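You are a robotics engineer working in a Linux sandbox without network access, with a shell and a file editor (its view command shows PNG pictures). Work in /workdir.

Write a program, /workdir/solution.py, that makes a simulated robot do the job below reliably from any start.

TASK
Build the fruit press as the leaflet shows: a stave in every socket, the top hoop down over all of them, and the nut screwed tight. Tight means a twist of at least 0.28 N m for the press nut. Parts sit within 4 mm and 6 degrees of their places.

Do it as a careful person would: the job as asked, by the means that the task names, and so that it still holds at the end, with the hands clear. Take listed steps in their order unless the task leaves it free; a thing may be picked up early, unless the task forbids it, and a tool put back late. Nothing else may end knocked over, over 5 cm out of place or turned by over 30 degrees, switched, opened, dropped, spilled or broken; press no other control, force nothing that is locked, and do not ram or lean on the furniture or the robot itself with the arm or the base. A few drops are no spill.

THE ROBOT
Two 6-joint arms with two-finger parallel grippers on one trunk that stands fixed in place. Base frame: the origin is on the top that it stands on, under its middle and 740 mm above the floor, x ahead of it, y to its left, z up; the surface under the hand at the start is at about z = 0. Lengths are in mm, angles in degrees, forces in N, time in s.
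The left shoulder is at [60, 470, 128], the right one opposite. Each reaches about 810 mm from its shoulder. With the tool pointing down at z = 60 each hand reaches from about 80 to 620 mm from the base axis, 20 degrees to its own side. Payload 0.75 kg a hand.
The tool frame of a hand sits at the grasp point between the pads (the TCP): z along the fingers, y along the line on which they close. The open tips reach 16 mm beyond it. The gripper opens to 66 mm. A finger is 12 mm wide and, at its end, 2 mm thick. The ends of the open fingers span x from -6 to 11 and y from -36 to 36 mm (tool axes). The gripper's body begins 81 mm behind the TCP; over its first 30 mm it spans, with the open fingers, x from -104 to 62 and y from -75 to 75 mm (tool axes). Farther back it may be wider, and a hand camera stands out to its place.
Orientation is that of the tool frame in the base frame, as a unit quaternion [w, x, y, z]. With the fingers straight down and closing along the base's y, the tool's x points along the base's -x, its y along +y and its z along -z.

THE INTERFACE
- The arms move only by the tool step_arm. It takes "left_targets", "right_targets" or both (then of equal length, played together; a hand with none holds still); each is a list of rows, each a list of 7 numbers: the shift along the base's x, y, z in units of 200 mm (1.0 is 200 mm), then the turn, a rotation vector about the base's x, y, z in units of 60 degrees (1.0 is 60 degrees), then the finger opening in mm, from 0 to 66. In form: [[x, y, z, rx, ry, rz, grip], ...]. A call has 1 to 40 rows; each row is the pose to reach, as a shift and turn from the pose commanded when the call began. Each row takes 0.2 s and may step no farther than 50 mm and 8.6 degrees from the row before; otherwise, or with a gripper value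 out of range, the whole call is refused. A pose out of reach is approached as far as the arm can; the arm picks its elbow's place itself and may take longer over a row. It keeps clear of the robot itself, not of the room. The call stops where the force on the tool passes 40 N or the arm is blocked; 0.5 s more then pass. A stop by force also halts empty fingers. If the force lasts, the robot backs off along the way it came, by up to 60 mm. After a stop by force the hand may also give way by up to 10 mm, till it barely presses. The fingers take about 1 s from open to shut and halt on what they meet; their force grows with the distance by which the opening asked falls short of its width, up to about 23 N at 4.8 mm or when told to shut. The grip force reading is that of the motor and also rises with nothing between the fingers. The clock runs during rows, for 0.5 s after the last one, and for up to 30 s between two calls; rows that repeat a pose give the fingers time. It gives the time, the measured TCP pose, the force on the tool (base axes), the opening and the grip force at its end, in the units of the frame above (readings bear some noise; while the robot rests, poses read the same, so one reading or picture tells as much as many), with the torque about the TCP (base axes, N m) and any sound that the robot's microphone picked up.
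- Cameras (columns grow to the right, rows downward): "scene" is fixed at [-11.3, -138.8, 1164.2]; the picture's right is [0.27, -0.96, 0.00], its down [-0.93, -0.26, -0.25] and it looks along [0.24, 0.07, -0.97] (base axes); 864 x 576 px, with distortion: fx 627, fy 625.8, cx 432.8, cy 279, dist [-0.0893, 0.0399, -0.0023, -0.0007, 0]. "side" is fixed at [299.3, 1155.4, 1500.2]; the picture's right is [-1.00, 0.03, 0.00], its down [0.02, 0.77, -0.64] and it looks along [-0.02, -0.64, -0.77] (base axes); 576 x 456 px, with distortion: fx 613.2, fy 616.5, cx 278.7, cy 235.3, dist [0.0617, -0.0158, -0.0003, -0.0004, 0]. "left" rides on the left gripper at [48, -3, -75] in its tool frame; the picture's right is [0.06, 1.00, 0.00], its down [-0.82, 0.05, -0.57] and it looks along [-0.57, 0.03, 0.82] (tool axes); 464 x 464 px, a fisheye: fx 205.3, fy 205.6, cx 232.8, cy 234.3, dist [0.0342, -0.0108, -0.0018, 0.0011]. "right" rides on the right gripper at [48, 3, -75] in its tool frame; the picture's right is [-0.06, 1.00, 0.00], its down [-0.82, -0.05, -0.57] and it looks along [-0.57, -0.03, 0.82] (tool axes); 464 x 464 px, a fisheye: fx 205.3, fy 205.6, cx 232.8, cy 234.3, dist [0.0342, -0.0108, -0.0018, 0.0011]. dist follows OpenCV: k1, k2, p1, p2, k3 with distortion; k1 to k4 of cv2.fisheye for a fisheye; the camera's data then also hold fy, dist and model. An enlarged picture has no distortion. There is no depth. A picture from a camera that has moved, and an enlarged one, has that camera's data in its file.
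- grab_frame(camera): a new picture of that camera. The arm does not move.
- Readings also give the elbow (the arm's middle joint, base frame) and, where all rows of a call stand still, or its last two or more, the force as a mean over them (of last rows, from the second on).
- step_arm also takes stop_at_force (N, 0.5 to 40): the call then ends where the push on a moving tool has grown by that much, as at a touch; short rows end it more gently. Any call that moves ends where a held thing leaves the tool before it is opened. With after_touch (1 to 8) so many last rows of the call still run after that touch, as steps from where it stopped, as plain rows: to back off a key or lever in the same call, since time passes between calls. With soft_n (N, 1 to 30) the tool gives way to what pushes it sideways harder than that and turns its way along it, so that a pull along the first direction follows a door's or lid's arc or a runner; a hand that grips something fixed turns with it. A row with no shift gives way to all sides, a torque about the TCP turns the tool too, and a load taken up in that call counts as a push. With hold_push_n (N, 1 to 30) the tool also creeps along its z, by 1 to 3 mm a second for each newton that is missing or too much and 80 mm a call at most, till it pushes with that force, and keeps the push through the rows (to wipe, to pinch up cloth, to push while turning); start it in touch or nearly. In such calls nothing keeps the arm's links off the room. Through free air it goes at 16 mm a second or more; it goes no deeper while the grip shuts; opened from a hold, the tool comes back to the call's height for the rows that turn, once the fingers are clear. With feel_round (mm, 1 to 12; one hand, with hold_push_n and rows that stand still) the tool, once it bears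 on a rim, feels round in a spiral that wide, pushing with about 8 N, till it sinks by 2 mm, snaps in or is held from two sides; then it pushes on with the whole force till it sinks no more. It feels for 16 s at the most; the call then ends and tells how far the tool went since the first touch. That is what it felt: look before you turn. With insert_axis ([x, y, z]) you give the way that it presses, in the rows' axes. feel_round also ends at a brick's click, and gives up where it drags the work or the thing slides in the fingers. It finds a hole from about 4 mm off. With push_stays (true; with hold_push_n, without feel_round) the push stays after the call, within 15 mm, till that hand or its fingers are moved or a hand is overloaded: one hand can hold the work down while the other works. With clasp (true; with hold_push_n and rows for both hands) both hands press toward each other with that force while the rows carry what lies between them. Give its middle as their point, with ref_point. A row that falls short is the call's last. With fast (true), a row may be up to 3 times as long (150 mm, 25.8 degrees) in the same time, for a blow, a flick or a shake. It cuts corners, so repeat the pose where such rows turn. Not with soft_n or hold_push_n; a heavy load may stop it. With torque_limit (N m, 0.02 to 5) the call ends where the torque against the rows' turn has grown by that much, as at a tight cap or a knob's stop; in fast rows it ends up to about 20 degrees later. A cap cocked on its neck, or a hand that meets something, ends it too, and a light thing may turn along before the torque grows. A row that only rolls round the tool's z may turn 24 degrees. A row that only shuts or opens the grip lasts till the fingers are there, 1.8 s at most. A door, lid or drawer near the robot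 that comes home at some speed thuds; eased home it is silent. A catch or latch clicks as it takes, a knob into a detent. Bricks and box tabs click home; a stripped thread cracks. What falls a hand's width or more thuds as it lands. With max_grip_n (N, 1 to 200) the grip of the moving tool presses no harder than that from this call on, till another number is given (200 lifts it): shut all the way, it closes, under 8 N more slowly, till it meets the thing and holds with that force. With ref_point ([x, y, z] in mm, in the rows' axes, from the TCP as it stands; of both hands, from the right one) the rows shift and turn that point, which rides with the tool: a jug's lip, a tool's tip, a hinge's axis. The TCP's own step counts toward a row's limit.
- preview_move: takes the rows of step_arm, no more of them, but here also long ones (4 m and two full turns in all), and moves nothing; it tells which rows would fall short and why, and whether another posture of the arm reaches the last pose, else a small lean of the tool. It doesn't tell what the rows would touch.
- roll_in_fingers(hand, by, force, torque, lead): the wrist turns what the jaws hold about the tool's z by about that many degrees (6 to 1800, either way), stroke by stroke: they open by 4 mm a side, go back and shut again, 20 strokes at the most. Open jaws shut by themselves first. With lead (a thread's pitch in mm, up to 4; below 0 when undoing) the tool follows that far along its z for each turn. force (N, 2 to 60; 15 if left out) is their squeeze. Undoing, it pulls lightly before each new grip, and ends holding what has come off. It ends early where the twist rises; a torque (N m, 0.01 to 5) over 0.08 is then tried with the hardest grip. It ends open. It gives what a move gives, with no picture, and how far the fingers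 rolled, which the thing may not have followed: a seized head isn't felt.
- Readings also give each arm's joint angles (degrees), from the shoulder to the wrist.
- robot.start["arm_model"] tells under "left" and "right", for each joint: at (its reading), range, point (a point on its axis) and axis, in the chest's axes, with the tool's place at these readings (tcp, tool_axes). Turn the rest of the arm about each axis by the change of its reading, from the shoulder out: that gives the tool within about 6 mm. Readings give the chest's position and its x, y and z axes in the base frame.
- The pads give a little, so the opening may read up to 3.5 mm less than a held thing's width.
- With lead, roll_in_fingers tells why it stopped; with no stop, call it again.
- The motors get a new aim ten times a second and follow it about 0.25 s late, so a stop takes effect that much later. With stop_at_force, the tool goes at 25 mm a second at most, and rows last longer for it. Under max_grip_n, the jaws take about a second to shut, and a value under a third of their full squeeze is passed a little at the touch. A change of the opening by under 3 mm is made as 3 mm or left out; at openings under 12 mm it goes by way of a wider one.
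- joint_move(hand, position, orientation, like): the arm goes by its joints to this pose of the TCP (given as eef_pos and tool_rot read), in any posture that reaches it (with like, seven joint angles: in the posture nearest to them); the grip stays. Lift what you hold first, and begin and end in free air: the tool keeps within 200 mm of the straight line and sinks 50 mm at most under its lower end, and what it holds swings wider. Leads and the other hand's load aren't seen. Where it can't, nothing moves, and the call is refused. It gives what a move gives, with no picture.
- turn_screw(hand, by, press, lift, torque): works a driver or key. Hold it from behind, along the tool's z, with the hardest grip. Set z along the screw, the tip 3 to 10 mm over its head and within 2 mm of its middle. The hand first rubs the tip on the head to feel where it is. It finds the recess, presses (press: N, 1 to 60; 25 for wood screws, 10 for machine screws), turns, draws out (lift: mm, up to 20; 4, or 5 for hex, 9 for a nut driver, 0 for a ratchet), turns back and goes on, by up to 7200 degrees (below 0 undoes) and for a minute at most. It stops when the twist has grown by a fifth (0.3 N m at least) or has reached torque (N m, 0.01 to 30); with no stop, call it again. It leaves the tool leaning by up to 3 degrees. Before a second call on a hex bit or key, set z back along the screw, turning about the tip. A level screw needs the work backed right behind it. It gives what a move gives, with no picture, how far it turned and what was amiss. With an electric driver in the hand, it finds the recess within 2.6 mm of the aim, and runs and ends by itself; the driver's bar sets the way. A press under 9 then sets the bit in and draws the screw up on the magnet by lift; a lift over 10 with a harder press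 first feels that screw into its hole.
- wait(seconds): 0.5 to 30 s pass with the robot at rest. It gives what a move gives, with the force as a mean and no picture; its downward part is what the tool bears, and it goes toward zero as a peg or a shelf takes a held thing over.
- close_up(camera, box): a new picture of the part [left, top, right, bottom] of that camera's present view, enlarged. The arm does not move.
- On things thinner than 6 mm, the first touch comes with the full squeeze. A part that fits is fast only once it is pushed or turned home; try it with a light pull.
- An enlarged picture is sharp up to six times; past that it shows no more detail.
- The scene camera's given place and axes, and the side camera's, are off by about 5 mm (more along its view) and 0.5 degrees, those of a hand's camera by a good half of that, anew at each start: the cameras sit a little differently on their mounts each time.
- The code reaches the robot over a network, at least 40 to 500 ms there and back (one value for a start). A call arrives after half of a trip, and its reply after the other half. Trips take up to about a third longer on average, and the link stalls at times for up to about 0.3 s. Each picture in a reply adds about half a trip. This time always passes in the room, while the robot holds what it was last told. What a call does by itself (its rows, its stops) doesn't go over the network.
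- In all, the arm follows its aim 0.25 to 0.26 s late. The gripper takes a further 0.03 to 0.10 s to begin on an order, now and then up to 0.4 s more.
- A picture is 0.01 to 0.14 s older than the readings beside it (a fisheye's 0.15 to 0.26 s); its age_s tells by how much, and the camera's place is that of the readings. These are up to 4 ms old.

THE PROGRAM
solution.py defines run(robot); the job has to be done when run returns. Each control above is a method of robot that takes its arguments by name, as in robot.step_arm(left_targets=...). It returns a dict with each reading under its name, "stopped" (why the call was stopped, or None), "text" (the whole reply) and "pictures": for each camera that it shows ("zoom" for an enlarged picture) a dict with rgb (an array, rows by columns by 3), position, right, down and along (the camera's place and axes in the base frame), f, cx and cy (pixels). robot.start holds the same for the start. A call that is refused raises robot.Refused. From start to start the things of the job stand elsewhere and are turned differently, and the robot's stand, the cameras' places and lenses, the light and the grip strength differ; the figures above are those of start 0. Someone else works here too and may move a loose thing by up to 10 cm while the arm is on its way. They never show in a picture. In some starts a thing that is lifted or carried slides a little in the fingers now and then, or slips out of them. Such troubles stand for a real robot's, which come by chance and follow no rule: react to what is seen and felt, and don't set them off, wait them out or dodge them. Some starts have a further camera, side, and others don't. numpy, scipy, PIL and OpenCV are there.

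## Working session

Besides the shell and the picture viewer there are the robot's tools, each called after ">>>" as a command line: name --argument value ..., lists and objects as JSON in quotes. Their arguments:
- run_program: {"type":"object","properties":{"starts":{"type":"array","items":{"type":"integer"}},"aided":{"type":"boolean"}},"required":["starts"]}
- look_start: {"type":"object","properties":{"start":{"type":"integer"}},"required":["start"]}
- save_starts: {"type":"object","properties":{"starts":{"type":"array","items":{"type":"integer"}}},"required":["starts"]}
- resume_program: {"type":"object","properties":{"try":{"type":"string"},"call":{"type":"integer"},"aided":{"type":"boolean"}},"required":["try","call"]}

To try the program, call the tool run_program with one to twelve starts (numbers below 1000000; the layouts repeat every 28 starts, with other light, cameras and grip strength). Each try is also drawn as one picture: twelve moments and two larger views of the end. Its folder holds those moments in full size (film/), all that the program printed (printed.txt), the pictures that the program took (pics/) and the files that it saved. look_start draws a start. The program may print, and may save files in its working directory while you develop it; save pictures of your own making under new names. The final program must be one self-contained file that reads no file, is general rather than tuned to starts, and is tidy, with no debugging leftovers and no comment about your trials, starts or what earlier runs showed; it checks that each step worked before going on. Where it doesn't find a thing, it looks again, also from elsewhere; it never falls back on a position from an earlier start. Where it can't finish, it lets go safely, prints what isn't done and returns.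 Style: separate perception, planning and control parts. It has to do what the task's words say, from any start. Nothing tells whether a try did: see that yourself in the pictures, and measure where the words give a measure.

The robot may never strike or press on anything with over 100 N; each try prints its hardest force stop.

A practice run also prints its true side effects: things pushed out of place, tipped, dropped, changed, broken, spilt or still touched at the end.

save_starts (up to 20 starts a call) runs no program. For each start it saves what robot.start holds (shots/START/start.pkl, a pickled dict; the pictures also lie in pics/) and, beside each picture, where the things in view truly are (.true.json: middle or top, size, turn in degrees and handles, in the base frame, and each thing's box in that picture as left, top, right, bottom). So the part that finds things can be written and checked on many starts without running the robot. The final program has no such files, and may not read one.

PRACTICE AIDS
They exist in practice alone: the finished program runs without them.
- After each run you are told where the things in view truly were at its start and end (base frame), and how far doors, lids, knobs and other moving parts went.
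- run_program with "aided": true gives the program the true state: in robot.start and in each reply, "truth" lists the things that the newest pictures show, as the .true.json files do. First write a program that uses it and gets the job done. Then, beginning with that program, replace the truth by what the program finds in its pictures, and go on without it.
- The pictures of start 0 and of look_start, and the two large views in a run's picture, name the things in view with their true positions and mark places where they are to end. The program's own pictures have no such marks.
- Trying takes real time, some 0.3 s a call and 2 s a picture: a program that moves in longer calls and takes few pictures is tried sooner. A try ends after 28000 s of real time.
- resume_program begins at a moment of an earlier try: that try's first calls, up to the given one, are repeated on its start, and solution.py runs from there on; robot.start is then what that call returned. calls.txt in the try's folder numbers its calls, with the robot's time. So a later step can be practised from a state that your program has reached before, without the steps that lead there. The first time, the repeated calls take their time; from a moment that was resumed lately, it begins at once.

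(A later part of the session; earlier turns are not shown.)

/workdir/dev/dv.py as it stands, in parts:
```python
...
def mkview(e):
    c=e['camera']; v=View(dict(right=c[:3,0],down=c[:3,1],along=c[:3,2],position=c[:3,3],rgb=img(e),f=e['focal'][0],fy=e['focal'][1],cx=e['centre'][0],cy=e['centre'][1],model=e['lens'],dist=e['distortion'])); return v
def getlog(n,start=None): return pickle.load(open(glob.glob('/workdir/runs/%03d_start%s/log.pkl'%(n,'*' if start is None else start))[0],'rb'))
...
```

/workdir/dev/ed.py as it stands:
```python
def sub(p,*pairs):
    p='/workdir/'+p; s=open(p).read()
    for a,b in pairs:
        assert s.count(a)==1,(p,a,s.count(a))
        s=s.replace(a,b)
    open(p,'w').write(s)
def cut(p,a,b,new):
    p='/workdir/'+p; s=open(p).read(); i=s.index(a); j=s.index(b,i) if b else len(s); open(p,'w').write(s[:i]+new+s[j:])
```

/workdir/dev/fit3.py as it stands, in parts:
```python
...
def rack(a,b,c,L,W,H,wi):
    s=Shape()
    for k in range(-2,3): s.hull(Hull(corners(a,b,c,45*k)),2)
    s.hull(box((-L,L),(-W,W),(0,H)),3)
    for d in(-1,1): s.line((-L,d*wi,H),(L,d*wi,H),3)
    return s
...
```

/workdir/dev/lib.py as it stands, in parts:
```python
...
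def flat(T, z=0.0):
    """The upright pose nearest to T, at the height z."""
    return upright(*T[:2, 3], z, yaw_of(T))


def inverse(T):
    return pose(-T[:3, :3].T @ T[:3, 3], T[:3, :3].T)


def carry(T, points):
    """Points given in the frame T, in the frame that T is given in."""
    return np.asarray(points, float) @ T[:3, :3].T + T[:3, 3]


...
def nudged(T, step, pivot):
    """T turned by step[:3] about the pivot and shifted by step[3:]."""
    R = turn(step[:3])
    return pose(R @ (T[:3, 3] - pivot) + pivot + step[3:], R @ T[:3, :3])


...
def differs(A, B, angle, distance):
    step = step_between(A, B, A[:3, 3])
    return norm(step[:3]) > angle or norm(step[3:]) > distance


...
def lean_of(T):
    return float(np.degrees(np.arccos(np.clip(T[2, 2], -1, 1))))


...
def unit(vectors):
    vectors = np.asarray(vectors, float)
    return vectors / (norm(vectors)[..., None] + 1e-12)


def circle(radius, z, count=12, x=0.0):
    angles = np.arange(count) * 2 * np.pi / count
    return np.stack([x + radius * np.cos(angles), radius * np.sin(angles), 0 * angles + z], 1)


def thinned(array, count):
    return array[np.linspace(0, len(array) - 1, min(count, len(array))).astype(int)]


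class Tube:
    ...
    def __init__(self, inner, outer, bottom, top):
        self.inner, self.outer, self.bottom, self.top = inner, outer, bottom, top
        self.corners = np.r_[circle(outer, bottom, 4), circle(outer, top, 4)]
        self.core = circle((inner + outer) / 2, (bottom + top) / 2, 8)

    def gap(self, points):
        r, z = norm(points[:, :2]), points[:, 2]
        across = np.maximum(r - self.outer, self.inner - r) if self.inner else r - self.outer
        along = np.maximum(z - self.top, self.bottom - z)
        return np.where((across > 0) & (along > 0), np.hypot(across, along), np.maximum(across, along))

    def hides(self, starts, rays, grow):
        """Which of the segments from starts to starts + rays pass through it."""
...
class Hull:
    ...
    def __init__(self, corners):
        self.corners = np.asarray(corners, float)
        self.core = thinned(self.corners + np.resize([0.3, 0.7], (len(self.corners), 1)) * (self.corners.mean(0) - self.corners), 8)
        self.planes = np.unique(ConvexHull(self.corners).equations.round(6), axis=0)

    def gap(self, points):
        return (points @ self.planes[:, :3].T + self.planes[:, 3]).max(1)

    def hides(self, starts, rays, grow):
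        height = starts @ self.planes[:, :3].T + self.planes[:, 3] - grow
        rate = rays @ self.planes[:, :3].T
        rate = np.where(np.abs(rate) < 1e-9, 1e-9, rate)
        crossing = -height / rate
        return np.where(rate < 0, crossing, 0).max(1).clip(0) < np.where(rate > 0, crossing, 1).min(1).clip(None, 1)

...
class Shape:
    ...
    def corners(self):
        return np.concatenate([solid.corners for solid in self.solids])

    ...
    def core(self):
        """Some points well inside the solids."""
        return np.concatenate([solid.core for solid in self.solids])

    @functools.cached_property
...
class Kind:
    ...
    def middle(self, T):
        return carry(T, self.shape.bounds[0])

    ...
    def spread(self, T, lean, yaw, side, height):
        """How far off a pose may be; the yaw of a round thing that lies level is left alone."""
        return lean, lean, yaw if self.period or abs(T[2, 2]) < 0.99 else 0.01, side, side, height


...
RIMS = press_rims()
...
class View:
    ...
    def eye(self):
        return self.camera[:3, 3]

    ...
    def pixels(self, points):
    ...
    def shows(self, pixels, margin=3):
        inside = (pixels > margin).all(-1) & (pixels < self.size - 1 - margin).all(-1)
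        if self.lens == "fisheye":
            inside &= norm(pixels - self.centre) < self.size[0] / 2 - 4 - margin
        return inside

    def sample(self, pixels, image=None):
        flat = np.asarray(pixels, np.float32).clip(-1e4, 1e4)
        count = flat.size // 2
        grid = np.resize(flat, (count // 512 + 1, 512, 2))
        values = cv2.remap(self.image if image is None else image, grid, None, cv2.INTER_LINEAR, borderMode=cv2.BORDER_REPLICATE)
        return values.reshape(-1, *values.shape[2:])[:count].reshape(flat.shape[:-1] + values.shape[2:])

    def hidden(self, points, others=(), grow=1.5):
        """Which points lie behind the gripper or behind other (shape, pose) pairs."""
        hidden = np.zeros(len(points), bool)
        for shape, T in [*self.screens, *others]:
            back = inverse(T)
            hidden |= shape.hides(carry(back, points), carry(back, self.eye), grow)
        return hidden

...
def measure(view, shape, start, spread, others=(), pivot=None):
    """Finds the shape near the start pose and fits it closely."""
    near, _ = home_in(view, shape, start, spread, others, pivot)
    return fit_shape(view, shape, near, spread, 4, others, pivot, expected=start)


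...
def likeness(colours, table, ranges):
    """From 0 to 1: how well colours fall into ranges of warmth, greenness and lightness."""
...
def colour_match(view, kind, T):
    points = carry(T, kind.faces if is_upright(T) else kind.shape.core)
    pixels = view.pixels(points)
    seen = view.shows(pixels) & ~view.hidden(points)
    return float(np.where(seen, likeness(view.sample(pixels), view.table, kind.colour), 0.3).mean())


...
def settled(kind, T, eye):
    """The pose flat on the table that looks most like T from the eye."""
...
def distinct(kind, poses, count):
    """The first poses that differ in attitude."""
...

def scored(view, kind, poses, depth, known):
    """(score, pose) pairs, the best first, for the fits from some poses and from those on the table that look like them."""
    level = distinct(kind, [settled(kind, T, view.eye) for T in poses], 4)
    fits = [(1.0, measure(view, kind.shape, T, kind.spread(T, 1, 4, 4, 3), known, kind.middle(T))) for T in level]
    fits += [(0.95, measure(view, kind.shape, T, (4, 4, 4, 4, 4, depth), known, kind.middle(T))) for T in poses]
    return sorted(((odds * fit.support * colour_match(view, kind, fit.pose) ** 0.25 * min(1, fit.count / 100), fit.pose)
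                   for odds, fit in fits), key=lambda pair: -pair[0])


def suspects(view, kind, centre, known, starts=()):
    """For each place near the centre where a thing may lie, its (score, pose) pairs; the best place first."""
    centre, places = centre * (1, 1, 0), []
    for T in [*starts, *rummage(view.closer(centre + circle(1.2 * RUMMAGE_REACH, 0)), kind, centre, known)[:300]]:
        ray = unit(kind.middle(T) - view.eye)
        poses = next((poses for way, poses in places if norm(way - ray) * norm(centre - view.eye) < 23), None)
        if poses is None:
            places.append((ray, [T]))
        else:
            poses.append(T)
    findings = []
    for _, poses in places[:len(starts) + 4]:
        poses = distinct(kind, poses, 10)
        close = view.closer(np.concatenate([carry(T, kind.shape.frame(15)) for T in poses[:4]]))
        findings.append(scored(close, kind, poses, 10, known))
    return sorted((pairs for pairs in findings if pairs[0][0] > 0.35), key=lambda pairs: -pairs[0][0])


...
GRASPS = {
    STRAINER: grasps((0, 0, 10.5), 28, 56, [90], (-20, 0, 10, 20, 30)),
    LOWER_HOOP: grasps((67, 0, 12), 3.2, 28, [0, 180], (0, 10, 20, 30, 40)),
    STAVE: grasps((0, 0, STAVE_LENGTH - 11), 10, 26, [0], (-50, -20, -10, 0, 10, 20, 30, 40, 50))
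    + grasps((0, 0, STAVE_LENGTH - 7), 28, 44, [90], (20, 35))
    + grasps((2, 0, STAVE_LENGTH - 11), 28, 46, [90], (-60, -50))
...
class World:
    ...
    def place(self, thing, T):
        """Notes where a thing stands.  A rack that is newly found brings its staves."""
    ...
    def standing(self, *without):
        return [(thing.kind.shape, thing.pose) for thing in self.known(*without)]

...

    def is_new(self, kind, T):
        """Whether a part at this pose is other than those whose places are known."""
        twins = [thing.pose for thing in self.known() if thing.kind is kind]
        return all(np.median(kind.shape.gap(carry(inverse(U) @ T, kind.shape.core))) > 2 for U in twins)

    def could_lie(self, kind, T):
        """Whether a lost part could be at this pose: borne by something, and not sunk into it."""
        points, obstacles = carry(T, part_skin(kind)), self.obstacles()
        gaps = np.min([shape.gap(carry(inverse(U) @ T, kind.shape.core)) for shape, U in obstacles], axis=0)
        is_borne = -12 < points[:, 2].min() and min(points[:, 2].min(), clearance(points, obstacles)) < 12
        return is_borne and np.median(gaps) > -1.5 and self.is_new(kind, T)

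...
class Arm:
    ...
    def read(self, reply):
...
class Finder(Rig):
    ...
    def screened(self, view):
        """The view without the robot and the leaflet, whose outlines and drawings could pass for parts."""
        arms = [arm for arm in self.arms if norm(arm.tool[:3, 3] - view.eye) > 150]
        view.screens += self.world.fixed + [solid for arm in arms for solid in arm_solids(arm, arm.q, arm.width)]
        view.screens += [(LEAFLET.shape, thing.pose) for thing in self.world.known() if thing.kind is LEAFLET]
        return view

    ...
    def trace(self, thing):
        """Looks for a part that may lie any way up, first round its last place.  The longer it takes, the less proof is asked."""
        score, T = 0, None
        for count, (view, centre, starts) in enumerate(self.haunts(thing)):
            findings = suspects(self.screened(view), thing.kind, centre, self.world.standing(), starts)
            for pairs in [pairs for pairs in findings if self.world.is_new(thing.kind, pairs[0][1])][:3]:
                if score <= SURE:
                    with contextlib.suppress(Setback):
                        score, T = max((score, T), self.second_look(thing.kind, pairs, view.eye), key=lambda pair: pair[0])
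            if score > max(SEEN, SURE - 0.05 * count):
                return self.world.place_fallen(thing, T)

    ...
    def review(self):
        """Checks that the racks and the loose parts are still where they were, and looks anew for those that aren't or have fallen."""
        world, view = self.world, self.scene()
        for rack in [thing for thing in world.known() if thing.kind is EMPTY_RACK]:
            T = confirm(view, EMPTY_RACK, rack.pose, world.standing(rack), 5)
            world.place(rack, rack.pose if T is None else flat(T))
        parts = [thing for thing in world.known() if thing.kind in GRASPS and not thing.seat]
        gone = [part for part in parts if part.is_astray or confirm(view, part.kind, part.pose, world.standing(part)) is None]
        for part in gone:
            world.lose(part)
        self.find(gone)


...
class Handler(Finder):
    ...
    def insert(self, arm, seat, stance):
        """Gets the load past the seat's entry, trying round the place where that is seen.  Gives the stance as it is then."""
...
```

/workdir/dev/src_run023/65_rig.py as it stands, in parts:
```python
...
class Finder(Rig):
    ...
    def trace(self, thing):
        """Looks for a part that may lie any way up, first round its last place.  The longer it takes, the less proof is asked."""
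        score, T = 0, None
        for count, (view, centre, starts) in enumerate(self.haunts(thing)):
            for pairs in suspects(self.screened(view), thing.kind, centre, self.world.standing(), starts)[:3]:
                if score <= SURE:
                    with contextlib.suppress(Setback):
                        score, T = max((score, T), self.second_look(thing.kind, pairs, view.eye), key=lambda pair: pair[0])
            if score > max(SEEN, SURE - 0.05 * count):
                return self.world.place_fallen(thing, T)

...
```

View /workdir/v/a.png

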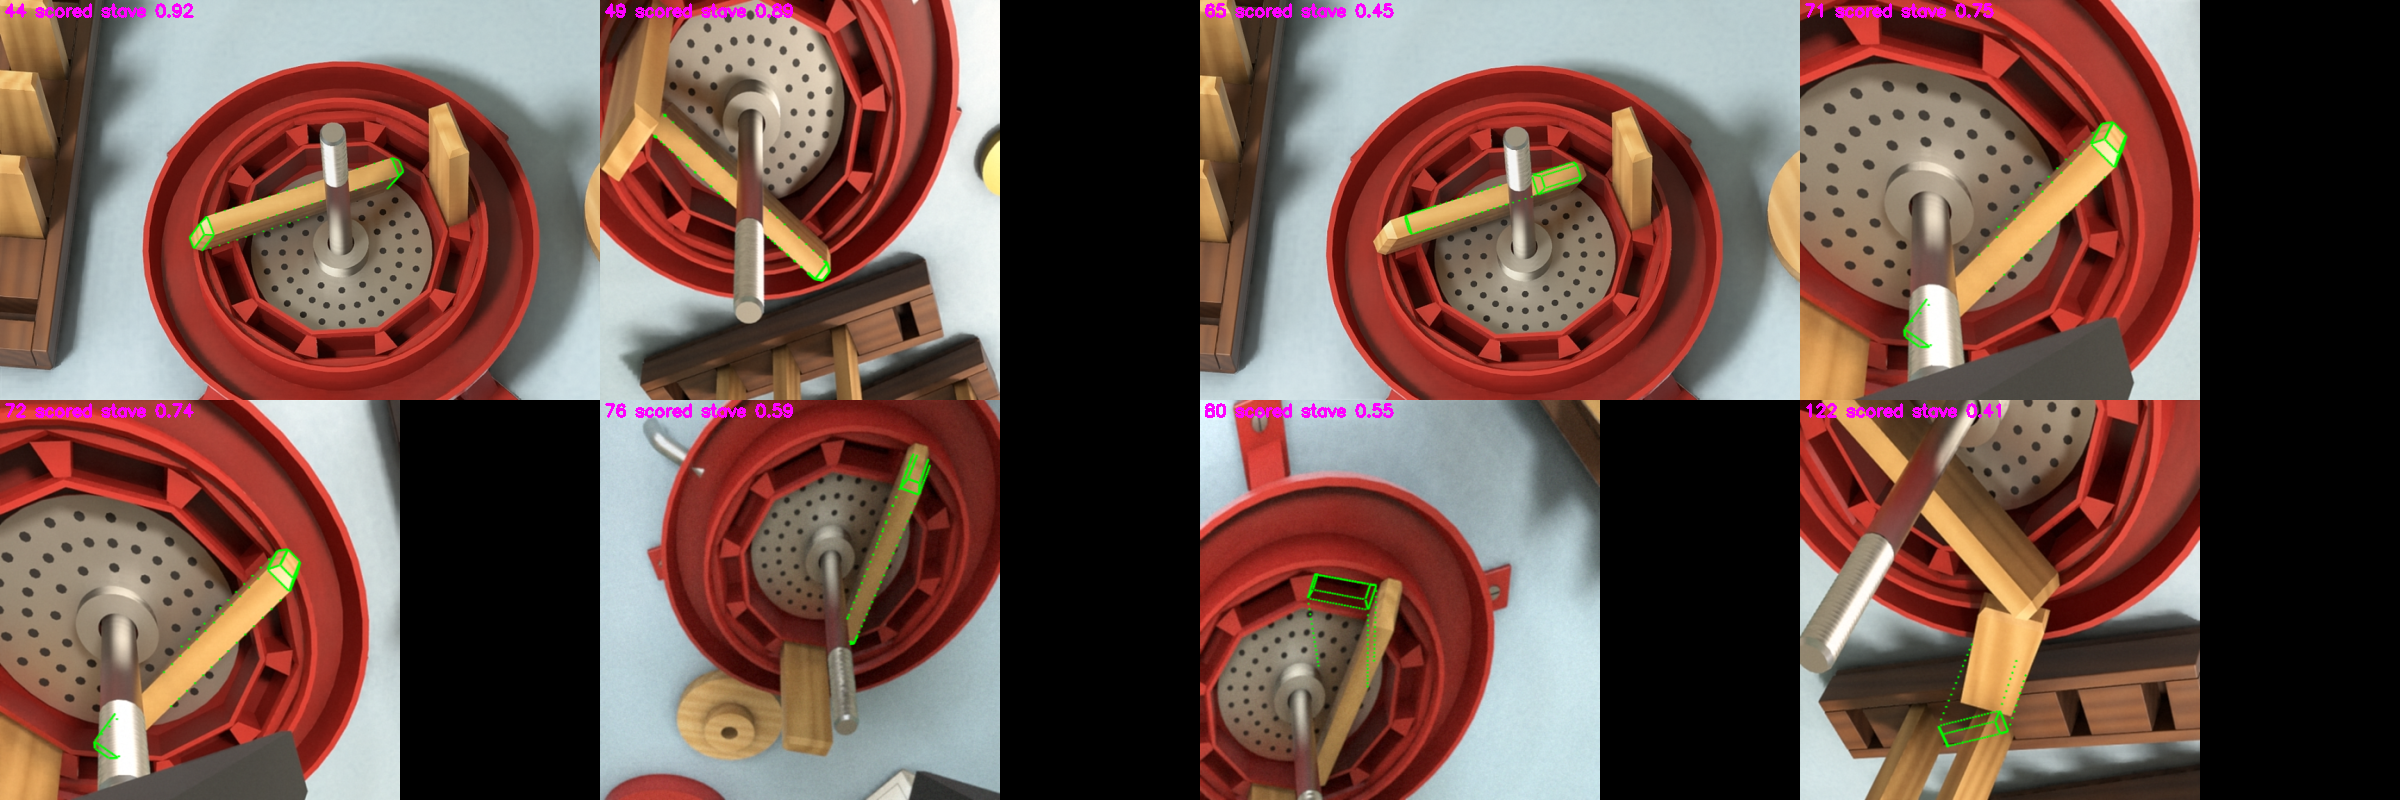

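```bash
cd /workdir/dev; cat > /tmp/t.py <<'E'
from dv import *
import lib,time
from lib import *
def known(e): return [(getattr(lib,n).shape if n!='RIMS' else RIMS,T) for n,T in e['known']]
def inner(shape):
    g=np.random.default_rng(0).uniform(shape.corners.min(0),shape.corners.max(0),(6000,3)); gap=shape.gap(g)
    return g[gap<0.4*gap.min() if gap.min()>-3 else gap<-1.2][:150]
KN={k.name:k for k in GRASPS}
for run in (22,23,24):
  L=getlog(run)
  for i,e in enumerate(L):
    if not e['name'].startswith('scored') or e['support']<0.6: continue
    k=KN[e['name'][7:]]; v=mkview(e); v.table=e['table']; kn=known(e); T=e['pose']
    P=carry(T,inner(k.shape)); px=v.pixels(P); seen=v.shows(px)&~v.hidden(P,kn,-1.5)
    c=v.sample(px[seen]); rng=k.colour
    l1=likeness(c,v.table,rng).mean() if seen.any() else 0; l2=likeness(c,v.table,(rng[0],rng[1],(rng[2][0]-0.8,rng[2][1]+.2))).mean() if seen.any() else 0
    r,g,b=np.log((c+6)/(v.table+6)).T
    print(run,i,k.name,'%.2f'%e['support'],k.middle(T).round(),'lean %.0f'%lean_of(T),'shown %.2f old %.2f new %.2f %.2f'%(seen.mean(),colour_match(v,k,T),l1,l2),np.median([r-b,g-(r+b)/2,(r+g+b)/3],axis=1).round(2) if seen.any() else '')
E
OMP_NUM_THREADS=1 PYTHONPATH=/workdir/dev:$PYTHONPATH timeout 500 python3 /tmp/t.py 2>&1 | tr -s ' '
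```

```text
22 12 top hoop 0.98 [418. -57. 10.] lean 180 shown 0.77 old 0.94 new 0.95 0.99 [ 1.47 -0.51 -1.34]
22 17 top hoop 0.87 [426. -59. 12.] lean 179 shown 1.00 old 0.73 new 0.75 0.91 [ 1.46 -0.52 -1.79]
22 43 press plate 0.95 [ 355. -224. 9.] lean 0 shown 1.00 old 1.00 new 0.99 1.00 [ 0.8 0.06 -0.23]
22 45 press plate 0.90 [ 359. -227. 13.] lean 1 shown 1.00 old 1.00 new 0.96 0.99 [ 0.8 0.06 -0.17]
22 63 press block 0.91 [ 193. -286. 16.] lean 180 shown 1.00 old 0.99 new 0.95 0.96 [ 0.86 -0.05 -0.82]
22 65 press block 0.96 [ 195. -281. 16.] lean 179 shown 1.00 old 1.00 new 0.93 0.95 [ 0.66 -0.07 -0.72]
22 90 press block 0.89 [ 77. -112. 14.] lean 1 shown 1.00 old 1.00 new 0.94 0.96 [ 0.74 -0.07 -0.7 ]
22 92 press block 0.95 [ 76. -112. 17.] lean 1 shown 1.00 old 0.91 new 0.89 0.94 [ 0.53 -0.06 -0.48]
22 112 washer 0.98 [511. 60. 2.] lean 0 shown 1.00 old 1.00 new 1.00 1.00 [ 1.3 0.32 -0.86]
22 114 washer 0.95 [516. 63. 3.] lean 1 shown 1.00 old 1.00 new 0.98 1.00 [ 1.32 0.34 -1.03]
22 129 press nut 0.93 [338. 358. 10.] lean 0 shown 1.00 old 1.00 new 1.00 1.00 [ 0.26 -0. -1.32]
22 130 press nut 0.70 [273. 189. 159.] lean 106 shown 1.00 old 1.00 new 0.75 0.75 [ 0.31 -0.02 -1.14]
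22 131 press nut 0.62 [203. 192. 124.] lean 105 shown 1.00 old 1.00 new 0.75 0.76 [ 0.29 -0.03 -1.14]
22 134 press nut 0.92 [340. 362. 15.] lean 1 shown 1.00 old 1.00 new 1.00 1.00 [ 0.24 -0.01 -1.32]
23 14 strainer disc 0.89 [474. -3. 3.] lean 0 shown 0.95 old 1.00 new 0.99 0.99 [ 0.32 0.02 -0.42]
23 16 strainer disc 0.87 [481. 0. 8.] lean 0 shown 1.00 old 1.00 new 0.98 0.99 [ 0.35 0.01 -0.54]
23 36 lower hoop 0.90 [464. 147. 22.] lean 167 shown 0.90 old 0.88 new 0.94 0.94 [ 0.06 0. -1.28]
23 38 lower hoop 0.88 [470. 147. 31.] lean 167 shown 1.00 old 0.91 new 0.97 0.97 [ 0.07 0.01 -1.4 ]
23 67 stave 0.65 [299. -37. 71.] lean 116 shown 1.00 old 0.91 new 0.95 0.99 [ 0.97 0.1 -0.39]
23 81 stave 0.68 [298. -36. 68.] lean 64 shown 1.00 old 0.88 new 0.92 0.99 [ 0.97 0.11 -0.5 ]
23 89 stave 0.77 [338. 145. 53.] lean 0 shown 0.04 old 1.00 new 1.00 1.00 [ 0.78 0.08 -0.03]
23 91 stave 0.67 [293. 151. 55.] lean 180 shown 0.05 old 0.99 new 1.00 1.00 [ 0.77 0.09 -0.02]
23 93 stave 0.67 [331. 142. 64.] lean 1 shown 0.12 old 1.00 new 0.99 1.00 [ 0.83 0.07 -0.71]
23 95 stave 0.69 [360. 252. 48.] lean 153 shown 0.83 old 0.91 new 0.93 1.00 [ 0.81 0.06 -0.3 ]
23 97 stave 0.79 [429. 130. 60.] lean 2 shown 0.15 old 1.00 new 1.00 1.00 [ 0.86 0.09 -0.32]
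23 98 stave 0.66 [369. 149. 148.] lean 86 shown 1.00 old 0.88 new 0.44 0.70 [ 0.84 0. -0.95]
23 100 stave 0.79 [287. 149. 65.] lean 178 shown 0.16 old 0.99 new 0.96 0.99 [ 0.81 0.06 -0.74]
23 102 stave 0.60 [418. 245. 47.] lean 49 shown 0.30 old 1.00 new 0.81 0.86 [ 0.85 0.05 -0.61]
23 103 stave 0.63 [408. 124. 44.] lean 114 shown 0.37 old 0.88 new 0.62 0.80 [ 0.8 0.01 -0.88]
23 104 stave 0.70 [370. 141. 72.] lean 18 shown 0.58 old 0.95 new 0.91 0.96 [ 0.75 0.02 -0.72]
23 105 stave 0.68 [367. 239. 49.] lean 34 shown 0.41 old 0.60 new 0.38 0.73 [ 0.78 0.01 -1.21]
23 109 stave 0.82 [298. -37. 67.] lean 64 shown 1.00 old 0.80 new 0.89 0.98 [ 0.95 0.1 -0.5 ]
23 111 stave 0.65 [273. -24. 71.] lean 30 shown 0.83 old 1.00 new 0.97 0.98 [ 0.95 0.1 -0.38]
23 131 stave 0.99 [332. 169. 15.] lean 90 shown 0.59 old 1.00 new 1.00 1.00 [ 0.79 0.08 -0.1 ]
23 132 stave 0.91 [346. 144. 53.] lean 178 shown 0.16 old 1.00 new 1.00 1.00 [ 0.83 0.08 -0.09]
23 136 stave 0.88 [321. 166. 46.] lean 89 shown 1.00 old 1.00 new 0.99 1.00 [ 0.62 0.1 -0.09]
23 175 stave 0.87 [292. -36. 62.] lean 70 shown 0.95 old 0.99 new 1.00 1.00 [ 0.97 0.1 -0.26]
23 176 stave 0.72 [288. -36. 71.] lean 111 shown 1.00 old 1.00 new 1.00 1.00 [ 0.96 0.11 -0.23]
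23 179 stave 0.91 [298. -36. 73.] lean 71 shown 1.00 old 1.00 new 0.99 0.99 [ 0.95 0.11 -0.21]
23 184 stave 0.89 [380. 141. 54.] lean 7 shown 0.59 old 1.00 new 0.98 1.00 [ 0.86 0.05 -0.48]
23 188 stave 0.83 [382. 136. 61.] lean 8 shown 0.43 old 1.00 new 0.95 1.00 [ 0.78 0.04 -0.74]
23 191 stave 0.63 [336. 151. 78.] lean 63 shown 0.55 old 0.74 new 0.53 0.80 [ 0.87 0.05 -0.9 ]
23 193 stave 0.69 [385. 244. 34.] lean 137 shown 0.28 old 1.00 new 0.74 0.92 [ 0.86 0.05 -0.8 ]
24 16 stave 0.89 [416. -87. 13.] lean 90 shown 0.69 old 0.63 new 0.91 1.00 [ 0.92 0.08 -0.33]
24 22 stave 0.87 [424. -90. 16.] lean 90 shown 1.00 old 0.88 new 0.99 1.00 [ 0.83 0.08 -0.41]
24 49 stave 0.83 [332. 0. 74.] lean 70 shown 0.87 old 1.00 new 0.94 0.95 [ 0.81 0.08 -0.27]
24 69 stave 0.70 [334. 145. 73.] lean 173 shown 0.17 old 1.00 new 0.98 1.00 [ 0.86 0.07 -0.78]
24 79 stave 0.77 [385. 158. 62.] lean 123 shown 1.00 old 0.89 new 0.88 0.90 [ 0.91 0.07 -0.54]
24 81 stave 0.61 [314. 153. 109.] lean 46 shown 0.90 old 0.76 new 0.73 0.81 [ 0.92 0.06 -0.61]
24 96 stave 0.88 [336. 83. 74.] lean 114 shown 1.00 old 1.00 new 1.00 1.00 [ 0.93 0.1 -0.13]
24 101 stave 0.91 [343. 84. 58.] lean 113 shown 0.99 old 1.00 new 0.98 1.00 [ 0.93 0.09 -0.23]
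24 112 stave 0.84 [352. 84. 62.] lean 114 shown 0.25 old 1.00 new 1.00 1.00 [ 0.91 0.11 -0.15]
24 128 stave 0.79 [357. 237. 74.] lean 178 shown 0.87 old 0.91 new 1.00 1.00 [ 0.87 0.07 -0.37]
24 131 stave 0.66 [360. 238. 67.] lean 176 shown 0.61 old 0.79 new 0.85 0.96 [ 0.8 0.05 -0.66]
24 133 stave 0.68 [421. 129. 40.] lean 122 shown 0.19 old 1.00 new 0.44 0.87 [ 0.87 0.06 -1.1 ]
24 135 stave 0.64 [425. 252. 49.] lean 124 shown 0.37 old 1.00 new 0.83 0.88 [ 0.87 0.05 -0.57]
24 140 stave 0.62 [409. 250. 43.] lean 88 shown 0.76 old 0.87 new 0.50 0.70 [ 0.89 -0.02 -0.95]
24 147 stave 0.65 [348. 94. 80.] lean 61 shown 0.97 old 1.00 new 1.00 1.00 [ 0.96 0.09 -0.45]
24 149 stave 0.85 [394. 140. 65.] lean 180 shown 0.45 old 0.99 new 1.00 1.00 [ 0.89 0.09 -0.33]
24 173 stave 0.82 [230. 237. 17.] lean 108 shown 0.85 old 0.76 new 0.74 0.74 [0.52 0.04 0.12]
24 178 stave 0.83 [231. 234. 23.] lean 113 shown 1.00 old 1.00 new 1.00 1.00 [ 0.81 0.07 -0.07]
24 191 stave 0.83 [240. 244. 23.] lean 64 shown 1.00 old 0.90 new 0.89 0.89 [0.56 0.04 0.09]
24 195 stave 0.90 [237. 242. 26.] lean 64 shown 1.00 old 1.00 new 1.00 1.00 [ 0.83 0.06 -0.36]
24 225 stave 0.82 [331. 233. 88.] lean 179 shown 1.00 old 1.00 new 1.00 1.00 [ 0.85 0.07 -0.17]
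24 229 stave 0.87 [331. 234. 86.] lean 179 shown 1.00 old 0.99 new 0.98 1.00 [ 0.78 0.05 -0.26]
24 300 stave 0.83 [461. 242. 56.] lean 0 shown 0.73 old 1.00 new 1.00 1.00 [ 0.9 0.07 -0.41]
24 307 stave 0.78 [459. 241. 62.] lean 0 shown 0.79 old 1.00 new 1.00 1.00 [ 0.78 0.04 -0.47]
```

```bash
cd /workdir/dev; python3 - <<'E'
s=open('/tmp/t.py').read()
s=s.replace("for run in (22,23,24)","for run in (23,24)")
s=s[:s.index("    r,g,b=")]+'''    tw=[p for p in kn if p[0] is k.shape]; far=2*P-v.eye
    lk=likeness(v.sample(px),v.table,(rng[0],rng[1],(rng[2][0]-0.5,rng[2][1]+.2)))
    nov=[(lk*(seen&~np.any([np.zeros(len(P),bool)]+[s.hides(carry(inverse(U),far),carry(inverse(U),v.eye),g) for s,U in tw],axis=0))).mean() for g in (2,5,8)]
    print(run,i,k.name,'%.2f'%e['support'],k.middle(T).round(),'lean %.0f'%lean_of(T),'shown %.2f'%seen.mean(),np.round(nov,2).tolist())
'''
open('/tmp/t.py','w').write(s)
E
OMP_NUM_THREADS=1 PYTHONPATH=/workdir/dev:$PYTHONPATH timeout 500 python3 /tmp/t.py 2>&1 | tr -s ' ' | grep stave
```

```text
23 67 stave 0.65 [299. -37. 71.] lean 116 shown 1.00 [0.9900000095367432, 0.9900000095367432, 0.9900000095367432]
23 81 stave 0.68 [298. -36. 68.] lean 64 shown 1.00 [0.9900000095367432, 0.9900000095367432, 0.9900000095367432]
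23 89 stave 0.77 [338. 145. 53.] lean 0 shown 0.04 [0.0, 0.0, 0.0]
23 91 stave 0.67 [293. 151. 55.] lean 180 shown 0.05 [0.0, 0.0, 0.0]
23 93 stave 0.67 [331. 142. 64.] lean 1 shown 0.12 [0.0, 0.0, 0.0]
23 95 stave 0.69 [360. 252. 48.] lean 153 shown 0.83 [0.20999999344348907, 0.0, 0.0]
23 97 stave 0.79 [429. 130. 60.] lean 2 shown 0.15 [0.07999999821186066, 0.029999999329447746, 0.0]
23 98 stave 0.66 [369. 149. 148.] lean 86 shown 1.00 [0.15000000596046448, 0.10000000149011612, 0.03999999910593033]
23 100 stave 0.79 [287. 149. 65.] lean 178 shown 0.16 [0.0, 0.0, 0.0]
23 102 stave 0.60 [418. 245. 47.] lean 49 shown 0.30 [0.009999999776482582, 0.0, 0.0]
23 103 stave 0.63 [408. 124. 44.] lean 114 shown 0.37 [0.019999999552965164, 0.0, 0.0]
23 104 stave 0.70 [370. 141. 72.] lean 18 shown 0.58 [0.009999999776482582, 0.0, 0.0]
23 105 stave 0.68 [367. 239. 49.] lean 34 shown 0.41 [0.009999999776482582, 0.0, 0.0]
23 109 stave 0.82 [298. -37. 67.] lean 64 shown 1.00 [0.9700000286102295, 0.9700000286102295, 0.9700000286102295]
23 111 stave 0.65 [273. -24. 71.] lean 30 shown 0.83 [0.8100000023841858, 0.8100000023841858, 0.8100000023841858]
23 131 stave 0.99 [332. 169. 15.] lean 90 shown 0.59 [0.5899999737739563, 0.5899999737739563, 0.550000011920929]
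23 132 stave 0.91 [346. 144. 53.] lean 178 shown 0.16 [0.009999999776482582, 0.0, 0.0]
23 136 stave 0.88 [321. 166. 46.] lean 89 shown 1.00 [0.9900000095367432, 0.9700000286102295, 0.8899999856948853]
23 175 stave 0.87 [292. -36. 62.] lean 70 shown 0.95 [0.949999988079071, 0.949999988079071, 0.949999988079071]
23 176 stave 0.72 [288. -36. 71.] lean 111 shown 1.00 [1.0, 1.0, 1.0]
23 179 stave 0.91 [298. -36. 73.] lean 71 shown 1.00 [0.9900000095367432, 0.9900000095367432, 0.9900000095367432]
23 184 stave 0.89 [380. 141. 54.] lean 7 shown 0.59 [0.0, 0.0, 0.0]
23 188 stave 0.83 [382. 136. 61.] lean 8 shown 0.43 [0.009999999776482582, 0.0, 0.0]
23 191 stave 0.63 [336. 151. 78.] lean 63 shown 0.55 [0.03999999910593033, 0.029999999329447746, 0.009999999776482582]
23 193 stave 0.69 [385. 244. 34.] lean 137 shown 0.28 [0.0, 0.0, 0.0]
24 16 stave 0.89 [416. -87. 13.] lean 90 shown 0.69 [0.6800000071525574, 0.6800000071525574, 0.6800000071525574]
24 22 stave 0.87 [424. -90. 16.] lean 90 shown 1.00 [1.0, 1.0, 1.0]
24 49 stave 0.83 [332. 0. 74.] lean 70 shown 0.87 [0.8100000023841858, 0.7699999809265137, 0.7300000190734863]
24 69 stave 0.70 [334. 145. 73.] lean 173 shown 0.17 [0.0, 0.0, 0.0]
24 79 stave 0.77 [385. 158. 62.] lean 123 shown 1.00 [0.5899999737739563, 0.10999999940395355, 0.0]
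24 81 stave 0.61 [314. 153. 109.] lean 46 shown 0.90 [0.029999999329447746, 0.0, 0.0]
24 96 stave 0.88 [336. 83. 74.] lean 114 shown 1.00 [0.9399999976158142, 0.9200000166893005, 0.8999999761581421]
24 101 stave 0.91 [343. 84. 58.] lean 113 shown 0.99 [0.8399999737739563, 0.7599999904632568, 0.6800000071525574]
24 112 stave 0.84 [352. 84. 62.] lean 114 shown 0.25 [0.05999999865889549, 0.0, 0.0]
24 128 stave 0.79 [357. 237. 74.] lean 178 shown 0.87 [0.0, 0.0, 0.0]
24 131 stave 0.66 [360. 238. 67.] lean 176 shown 0.61 [0.0, 0.0, 0.0]
24 133 stave 0.68 [421. 129. 40.] lean 122 shown 0.19 [0.019999999552965164, 0.0, 0.0]
24 135 stave 0.64 [425. 252. 49.] lean 124 shown 0.37 [0.0, 0.0, 0.0]
24 140 stave 0.62 [409. 250. 43.] lean 88 shown 0.76 [0.05000000074505806, 0.009999999776482582, 0.0]
24 147 stave 0.65 [348. 94. 80.] lean 61 shown 0.97 [0.009999999776482582, 0.0, 0.0]
24 149 stave 0.85 [394. 140. 65.] lean 180 shown 0.45 [0.09000000357627869, 0.0, 0.0]
24 173 stave 0.82 [230. 237. 17.] lean 108 shown 0.85 [0.6299999952316284, 0.6299999952316284, 0.6299999952316284]
24 178 stave 0.83 [231. 234. 23.] lean 113 shown 1.00 [0.9700000286102295, 0.9700000286102295, 0.949999988079071]
24 191 stave 0.83 [240. 244. 23.] lean 64 shown 1.00 [0.8899999856948853, 0.8899999856948853, 0.8899999856948853]
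24 195 stave 0.90 [237. 242. 26.] lean 64 shown 1.00 [1.0, 1.0, 1.0]
24 225 stave 0.82 [331. 233. 88.] lean 179 shown 1.00 [0.6200000047683716, 0.4300000071525574, 0.2199999988079071]
24 229 stave 0.87 [331. 234. 86.] lean 179 shown 1.00 [1.0, 1.0, 1.0]
24 300 stave 0.83 [461. 242. 56.] lean 0 shown 0.73 [0.7099999785423279, 0.6399999856948853, 0.5699999928474426]
24 307 stave 0.78 [459. 241. 62.] lean 0 shown 0.79 [0.7900000214576721, 0.7900000214576721, 0.7900000214576721]
```

```bash
cd /workdir; cat > /tmp/e.py <<'E'
import sys; sys.path.insert(0,'/workdir/dev')
from ed import *
sub('src/10_geometry.py',
('''        self.core = circle((inner + outer) / 2, (bottom + top) / 2, 8)
''',''),
('''        self.core = thinned(self.corners + np.resize([0.3, 0.7], (len(self.corners), 1)) * (self.corners.mean(0) - self.corners), 8)
''',''),
('''        return np.concatenate([solid.core for solid in self.solids])
''','''        points = np.random.default_rng(0).uniform(self.corners.min(0), self.corners.max(0), (6000, 3))
        gaps = self.gap(points)
        return points[gaps < max(0.5 * gaps.min(), -1.5)][:80]
'''))
cut('src/44_rummage.py','def scored(','def suspects(','''def novelty(view, kind, T, known):
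    """The share of a thing at the pose T that shows in its colour, where no known thing of its kind could account for that."""
    points, (warmth, greenness, (dark, light)) = carry(T, kind.shape.core), kind.colour
    pixels, twins = view.pixels(points), [pair for pair in known if pair[0] is kind.shape]
    shown = view.shows(pixels) & ~view.hidden(points, known, -1.5)
    for shape, U in twins:
        shown &= ~shape.hides(carry(inverse(U), 2 * points - view.eye), carry(inverse(U), view.eye), 5)
    return np.mean(shown * likeness(view.sample(pixels), view.table, (warmth, greenness, (dark - 0.5, light))))


def lookalikes(kind, T, eye):
    """Poses that are easily taken for T from the eye: rolled about the thing's length, or tipped toward the eye."""
    middle, length = kind.middle(T), T[:3, np.ptp(kind.shape.corners, axis=0).argmax()]
    across = unit(np.cross(length, middle - eye))
    turns = [length * angle for angle in range(25, 151, 25)] + [across * angle for angle in (-15, 15)]
    return [nudged(T, np.r_[vector, 0, 0, 0], middle) for vector in turns]


def scored(view, kind, poses, depth, known):
    """(score, pose) pairs, the best first, for the fits from some poses and from those that look like them."""
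    def pair(start, spread=(4, 4, 4, 4, 4, depth), odds=0.95):
        fit = measure(view, kind.shape, start, spread, known, kind.middle(start))
        looks = colour_match(view, kind, fit.pose) ** 0.25 * min(1, novelty(view, kind, fit.pose, known) / 0.4) ** 0.5
        return odds * fit.support * looks * min(1, fit.count / 100), fit.pose

    def ranked(pairs):
        return sorted(pairs, key=lambda pair: -pair[0])

    level = distinct(kind, [settled(kind, T, view.eye) for T in poses], 4)
    pairs = ranked([pair(T, kind.spread(T, 1, 4, 4, 3), 1.0) for T in level] + [pair(T) for T in poses])
    doubtful = distinct(kind, [T for _, T in pairs], 3) if 0.3 < pairs[0][0] < 0.85 else []
    return ranked(pairs + [pair(U) for T in doubtful for U in lookalikes(kind, T, view.eye)])


''')
cut('src/52_moves.py','    def is_new(','    def could_lie(','')
sub('src/52_moves.py',(' > -1.5 and self.is_new(kind, T)',' > -1.5'))
sub('src/65_rig.py',
('''            findings = suspects(self.screened(view), thing.kind, centre, self.world.standing(), starts)
            for pairs in [pairs for pairs in findings if self.world.is_new(thing.kind, pairs[0][1])][:3]:
''','''            for pairs in suspects(self.screened(view), thing.kind, centre, self.world.standing(), starts)[:3]:
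'''),
('''            world.place(rack, rack.pose if T is None else flat(T))
''','''            if T is not None and differs(rack.pose, flat(T), 6, 30):
                world.place(rack, flat(T))
'''))
E
python3 /tmp/e.py; dev/go.sh ""; cat dev/trum.py
cat > /tmp/t.py <<'E'
from dv import *
import lib,time
from lib import *
def known(e): return [(getattr(lib,n).shape if n!='RIMS' else RIMS,T) for n,T in e['known']]
KN={k.name:k for k in GRASPS}
for run in map(int,sys.argv[1:]):
  L=getlog(run)
  for i,e in enumerate(L):
    if not e['name'].startswith('scored') or e['support']<0.5: continue
    k=KN[e['name'][7:]]; v=mkview(e); v.table=e['table']; kn=known(e); T=e['pose']; t=time.time()
    s,U=scored(v,k,e['poses'],10,kn)[0]
    print(run,i,k.name,'%.2f'%e['support'],k.middle(T).round(),'lean %.0f'%lean_of(T),'-> %.2f'%s,k.middle(U).round(),'lean %.0f'%lean_of(U),'%.0fs'%(time.time()-t),flush=True)
E
cd dev; (OMP_NUM_THREADS=1 PYTHONPATH=/workdir/dev:$PYTHONPATH timeout 500 python3 /tmp/t.py 22 23 > /tmp/o1 2>&1 &  OMP_NUM_THREADS=1 PYTHONPATH=/workdir/dev:$PYTHONPATH timeout 500 python3 /tmp/t.py 24 > /tmp/o2 2>&1; wait); cat /tmp/o1 /tmp/o2 | tr -s ' '
```

```text
built
from dv import *; from tsurvey import fake_enlarge; import time
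L=getlog(19)
for i,e in enumerate(L):
    if not e['name'].startswith(('rummage','second')) or i>189 or (len(sys.argv)>1 and (i%2 or (i<110)!=int(sys.argv[1]))): continue
    v=mkview(e); v.table=e['table']; v.closer=fake_enlarge(v); k=STAVE if 'stave' in e['name'] else LOWER_HOOP
    known=[(getattr(lib,n).shape,T) for n,T in e.get('known',e.get('others'))]; t=time.time()
    r=suspects(v,k,e['centre_'] if 'centre_' in e else k.middle(e['poses'][0]),known,e.get('starts',[]))
    print(i,e['name'],[(round(float(p[0][0]),2),k.middle(p[0][1]).round().astype(int).tolist(),round(lean_of(p[0][1]))) for p in r],'%.0fs'%(time.time()-t),flush=True)
22 12 top hoop 0.98 [418. -57. 10.] lean 180 -> 0.95 [418. -57. 10.] lean 180 2s
22 17 top hoop 0.87 [426. -59. 12.] lean 179 -> 0.86 [426. -59. 12.] lean 179 1s
22 43 press plate 0.95 [ 355. -224. 9.] lean 0 -> 0.95 [ 355. -224. 9.] lean 0 2s
22 45 press plate 0.90 [ 359. -227. 13.] lean 1 -> 0.90 [ 359. -227. 13.] lean 1 2s
22 63 press block 0.91 [ 193. -286. 16.] lean 180 -> 0.91 [ 193. -286. 16.] lean 180 2s
22 65 press block 0.96 [ 195. -281. 16.] lean 179 -> 0.95 [ 195. -281. 16.] lean 179 3s
22 90 press block 0.89 [ 77. -112. 14.] lean 1 -> 0.89 [ 77. -112. 14.] lean 1 3s
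22 92 press block 0.95 [ 76. -112. 17.] lean 1 -> 0.95 [ 76. -112. 17.] lean 1 3s
22 112 washer 0.98 [511. 60. 2.] lean 0 -> 0.98 [511. 60. 2.] lean 0 2s
22 114 washer 0.95 [516. 63. 3.] lean 1 -> 0.95 [516. 63. 3.] lean 1 1s
22 129 press nut 0.93 [338. 358. 10.] lean 0 -> 0.93 [338. 358. 10.] lean 0 3s
22 130 press nut 0.70 [273. 189. 159.] lean 106 -> 0.69 [275. 190. 156.] lean 105 5s
22 131 press nut 0.62 [203. 192. 124.] lean 105 -> 0.61 [202. 188. 137.] lean 105 4s
22 132 press nut 0.60 [291. 218. 62.] lean 106 -> 0.62 [289. 216. 67.] lean 106 3s
22 134 press nut 0.92 [340. 362. 15.] lean 1 -> 0.92 [340. 362. 15.] lean 1 2s
23 14 strainer disc 0.89 [474. -3. 3.] lean 0 -> 0.89 [474. -3. 3.] lean 0 3s
23 16 strainer disc 0.87 [481. 0. 8.] lean 0 -> 0.87 [481. 0. 8.] lean 0 2s
23 36 lower hoop 0.90 [464. 147. 22.] lean 167 -> 0.88 [464. 147. 22.] lean 167 2s
23 38 lower hoop 0.88 [470. 147. 31.] lean 167 -> 0.90 [470. 147. 31.] lean 167 1s
23 61 stave 0.51 [294. -42. 100.] lean 7 -> 0.60 [293. -33. 32.] lean 54 7s
23 62 stave 0.51 [321. -50. 71.] lean 8 -> 0.49 [321. -50. 71.] lean 8 4s
23 67 stave 0.65 [299. -37. 71.] lean 116 -> 0.80 [299. -38. 74.] lean 114 6s
23 74 stave 0.53 [291. -41. 97.] lean 79 -> 0.75 [300. -37. 73.] lean 65 6s
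23 77 stave 0.52 [274. -24. 51.] lean 20 -> 0.61 [269. -22. 49.] lean 15 6s
23 81 stave 0.68 [298. -36. 68.] lean 64 -> 0.78 [299. -38. 72.] lean 66 6s
23 89 stave 0.77 [338. 145. 53.] lean 0 -> 0.03 [360. 145. 53.] lean 69 2s
23 91 stave 0.67 [293. 151. 55.] lean 180 -> 0.00 [318. 154. 43.] lean 135 3s
23 93 stave 0.67 [331. 142. 64.] lean 1 -> 0.27 [348. 142. 84.] lean 20 3s
23 95 stave 0.69 [360. 252. 48.] lean 153 -> 0.47 [355. 227. 83.] lean 157 5s
23 96 stave 0.57 [460. 249. 41.] lean 37 -> 0.03 [465. 233. 37.] lean 159 1s
23 97 stave 0.79 [429. 130. 60.] lean 2 -> 0.38 [444. 128. 45.] lean 123 6s
23 98 stave 0.66 [369. 149. 148.] lean 86 -> 0.29 [369. 149. 148.] lean 86 1s
23 100 stave 0.79 [287. 149. 65.] lean 178 -> 0.10 [286. 152. 80.] lean 15 2s
23 102 stave 0.60 [418. 245. 47.] lean 49 -> 0.13 [398. 232. 113.] lean 136 1s
23 103 stave 0.63 [408. 124. 44.] lean 114 -> 0.10 [412. 135. 48.] lean 109 2s
23 104 stave 0.70 [370. 141. 72.] lean 18 -> 0.00 [369. 135. 52.] lean 1 1s
23 105 stave 0.68 [367. 239. 49.] lean 34 -> 0.23 [334. 213. 158.] lean 124 2s
23 109 stave 0.82 [298. -37. 67.] lean 64 -> 0.84 [298. -37. 67.] lean 64 5s
23 111 stave 0.65 [273. -24. 71.] lean 30 -> 0.65 [273. -24. 71.] lean 30 5s
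23 131 stave 0.99 [332. 169. 15.] lean 90 -> 0.99 [332. 169. 15.] lean 90 3s
23 132 stave 0.91 [346. 144. 53.] lean 178 -> 0.19 [324. 134. 79.] lean 66 2s
23 136 stave 0.88 [321. 166. 46.] lean 89 -> 0.88 [321. 166. 46.] lean 89 1s
23 175 stave 0.87 [292. -36. 62.] lean 70 -> 0.87 [292. -36. 62.] lean 70 2s
23 176 stave 0.72 [288. -36. 71.] lean 111 -> 0.87 [289. -37. 70.] lean 109 5s
23 179 stave 0.91 [298. -36. 73.] lean 71 -> 0.90 [298. -36. 73.] lean 71 1s
23 182 stave 0.56 [326. 250. 51.] lean 7 -> 0.23 [320. 244. 52.] lean 165 3s
23 184 stave 0.89 [380. 141. 54.] lean 7 -> 0.06 [397. 130. 79.] lean 39 2s
23 185 stave 0.57 [280. 134. 142.] lean 98 -> 0.53 [298. 144. 92.] lean 79 6s
23 188 stave 0.83 [382. 136. 61.] lean 8 -> 0.00 [376. 138. 61.] lean 2 1s
23 191 stave 0.63 [336. 151. 78.] lean 63 -> 0.51 [326. 133. 81.] lean 55 7s
23 193 stave 0.69 [385. 244. 34.] lean 137 -> 0.00 [383. 236. 5.] lean 90 1s
24 16 stave 0.89 [416. -87. 13.] lean 90 -> 0.90 [416. -87. 13.] lean 90 2s
24 22 stave 0.87 [424. -90. 16.] lean 90 -> 0.90 [424. -90. 16.] lean 90 2s
24 44 stave 0.52 [291. -11. 160.] lean 63 -> 0.75 [323. 0. 68.] lean 76 7s
24 49 stave 0.83 [332. 0. 74.] lean 70 -> 0.86 [334. 1. 74.] lean 75 4s
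24 69 stave 0.70 [334. 145. 73.] lean 173 -> 0.00 [335. 146. 60.] lean 179 1s
24 71 stave 0.55 [322. 5. 63.] lean 112 -> 0.74 [321. -0. 71.] lean 103 6s
24 72 stave 0.55 [324. 4. 57.] lean 110 -> 0.57 [321. 2. 67.] lean 108 6s
24 78 stave 0.54 [319. 18. 107.] lean 18 -> 0.55 [319. 18. 107.] lean 18 7s
24 79 stave 0.77 [385. 158. 62.] lean 123 -> 0.39 [385. 158. 62.] lean 123 5s
24 80 stave 0.52 [340. 32. 56.] lean 180 -> 0.52 [334. 22. 65.] lean 131 6s
24 81 stave 0.61 [314. 153. 109.] lean 46 -> 0.51 [331. 168. 46.] lean 58 5s
24 96 stave 0.88 [336. 83. 74.] lean 114 -> 0.88 [336. 83. 74.] lean 114 3s
24 101 stave 0.91 [343. 84. 58.] lean 113 -> 0.90 [343. 84. 58.] lean 113 1s
24 110 stave 0.52 [351. 13. 25.] lean 170 -> 0.34 [334. 11. 80.] lean 172 9s
24 112 stave 0.84 [352. 84. 62.] lean 114 -> 0.00 [360. 94. 21.] lean 88 2s
24 113 stave 0.56 [323. 10. 89.] lean 158 -> 0.56 [323. 10. 89.] lean 158 6s
24 115 stave 0.58 [339. 66. 60.] lean 86 -> 0.40 [339. 66. 60.] lean 86 4s
24 117 stave 0.54 [327. -2. 68.] lean 86 -> 0.80 [326. -1. 72.] lean 77 8s
24 128 stave 0.79 [357. 237. 74.] lean 178 -> 0.00 [367. 251. 49.] lean 140 1s
24 131 stave 0.66 [360. 238. 67.] lean 176 -> 0.00 [366. 244. 55.] lean 180 1s
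24 133 stave 0.68 [421. 129. 40.] lean 122 -> 0.08 [388. 145. 96.] lean 8 2s
24 134 stave 0.57 [377. 130. 70.] lean 12 -> 0.00 [384. 137. 54.] lean 180 2s
24 135 stave 0.64 [425. 252. 49.] lean 124 -> 0.00 [413. 241. 104.] lean 8 1s
24 136 stave 0.54 [355. 110. 77.] lean 27 -> 0.21 [336. 129. 164.] lean 18 2s
24 138 stave 0.60 [301. 222. 117.] lean 4 -> 0.29 [300. 217. 113.] lean 6 4s
24 140 stave 0.62 [409. 250. 43.] lean 88 -> 0.11 [409. 250. 43.] lean 88 2s
24 141 stave 0.59 [382. 229. 78.] lean 9 -> 0.14 [352. 259. 73.] lean 9 2s
24 147 stave 0.65 [348. 94. 80.] lean 61 -> 0.00 [367. 69. 5.] lean 90 1s
24 148 stave 0.59 [332. -21. 37.] lean 39 -> 0.69 [335. -23. 49.] lean 52 6s
24 149 stave 0.85 [394. 140. 65.] lean 180 -> 0.19 [367. 146. 87.] lean 163 2s
24 173 stave 0.82 [230. 237. 17.] lean 108 -> 0.87 [233. 239. 7.] lean 72 7s
24 174 stave 0.56 [197. 229. 45.] lean 167 -> 0.54 [197. 229. 45.] lean 167 7s
24 178 stave 0.83 [231. 234. 23.] lean 113 -> 0.83 [231. 234. 23.] lean 113 8s
24 191 stave 0.83 [240. 244. 23.] lean 64 -> 0.87 [242. 247. 15.] lean 67 7s
24 192 stave 0.55 [203. 237. 44.] lean 170 -> 0.66 [236. 243. 34.] lean 95 7s
24 193 stave 0.52 [262. 243. 50.] lean 9 -> 0.52 [262. 242. 59.] lean 12 6s
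24 195 stave 0.90 [237. 242. 26.] lean 64 -> 0.90 [237. 242. 26.] lean 64 1s
24 225 stave 0.82 [331. 233. 88.] lean 179 -> 0.82 [331. 233. 88.] lean 179 6s
24 229 stave 0.87 [331. 234. 86.] lean 179 -> 0.87 [331. 234. 86.] lean 179 1s
24 300 stave 0.83 [461. 242. 56.] lean 0 -> 0.83 [461. 242. 56.] lean 0 7s
24 303 stave 0.57 [385. 131. 107.] lean 159 -> 0.20 [421. 123. 39.] lean 98 2s
24 307 stave 0.78 [459. 241. 62.] lean 0 -> 0.78 [459. 241. 62.] lean 0 3s
```

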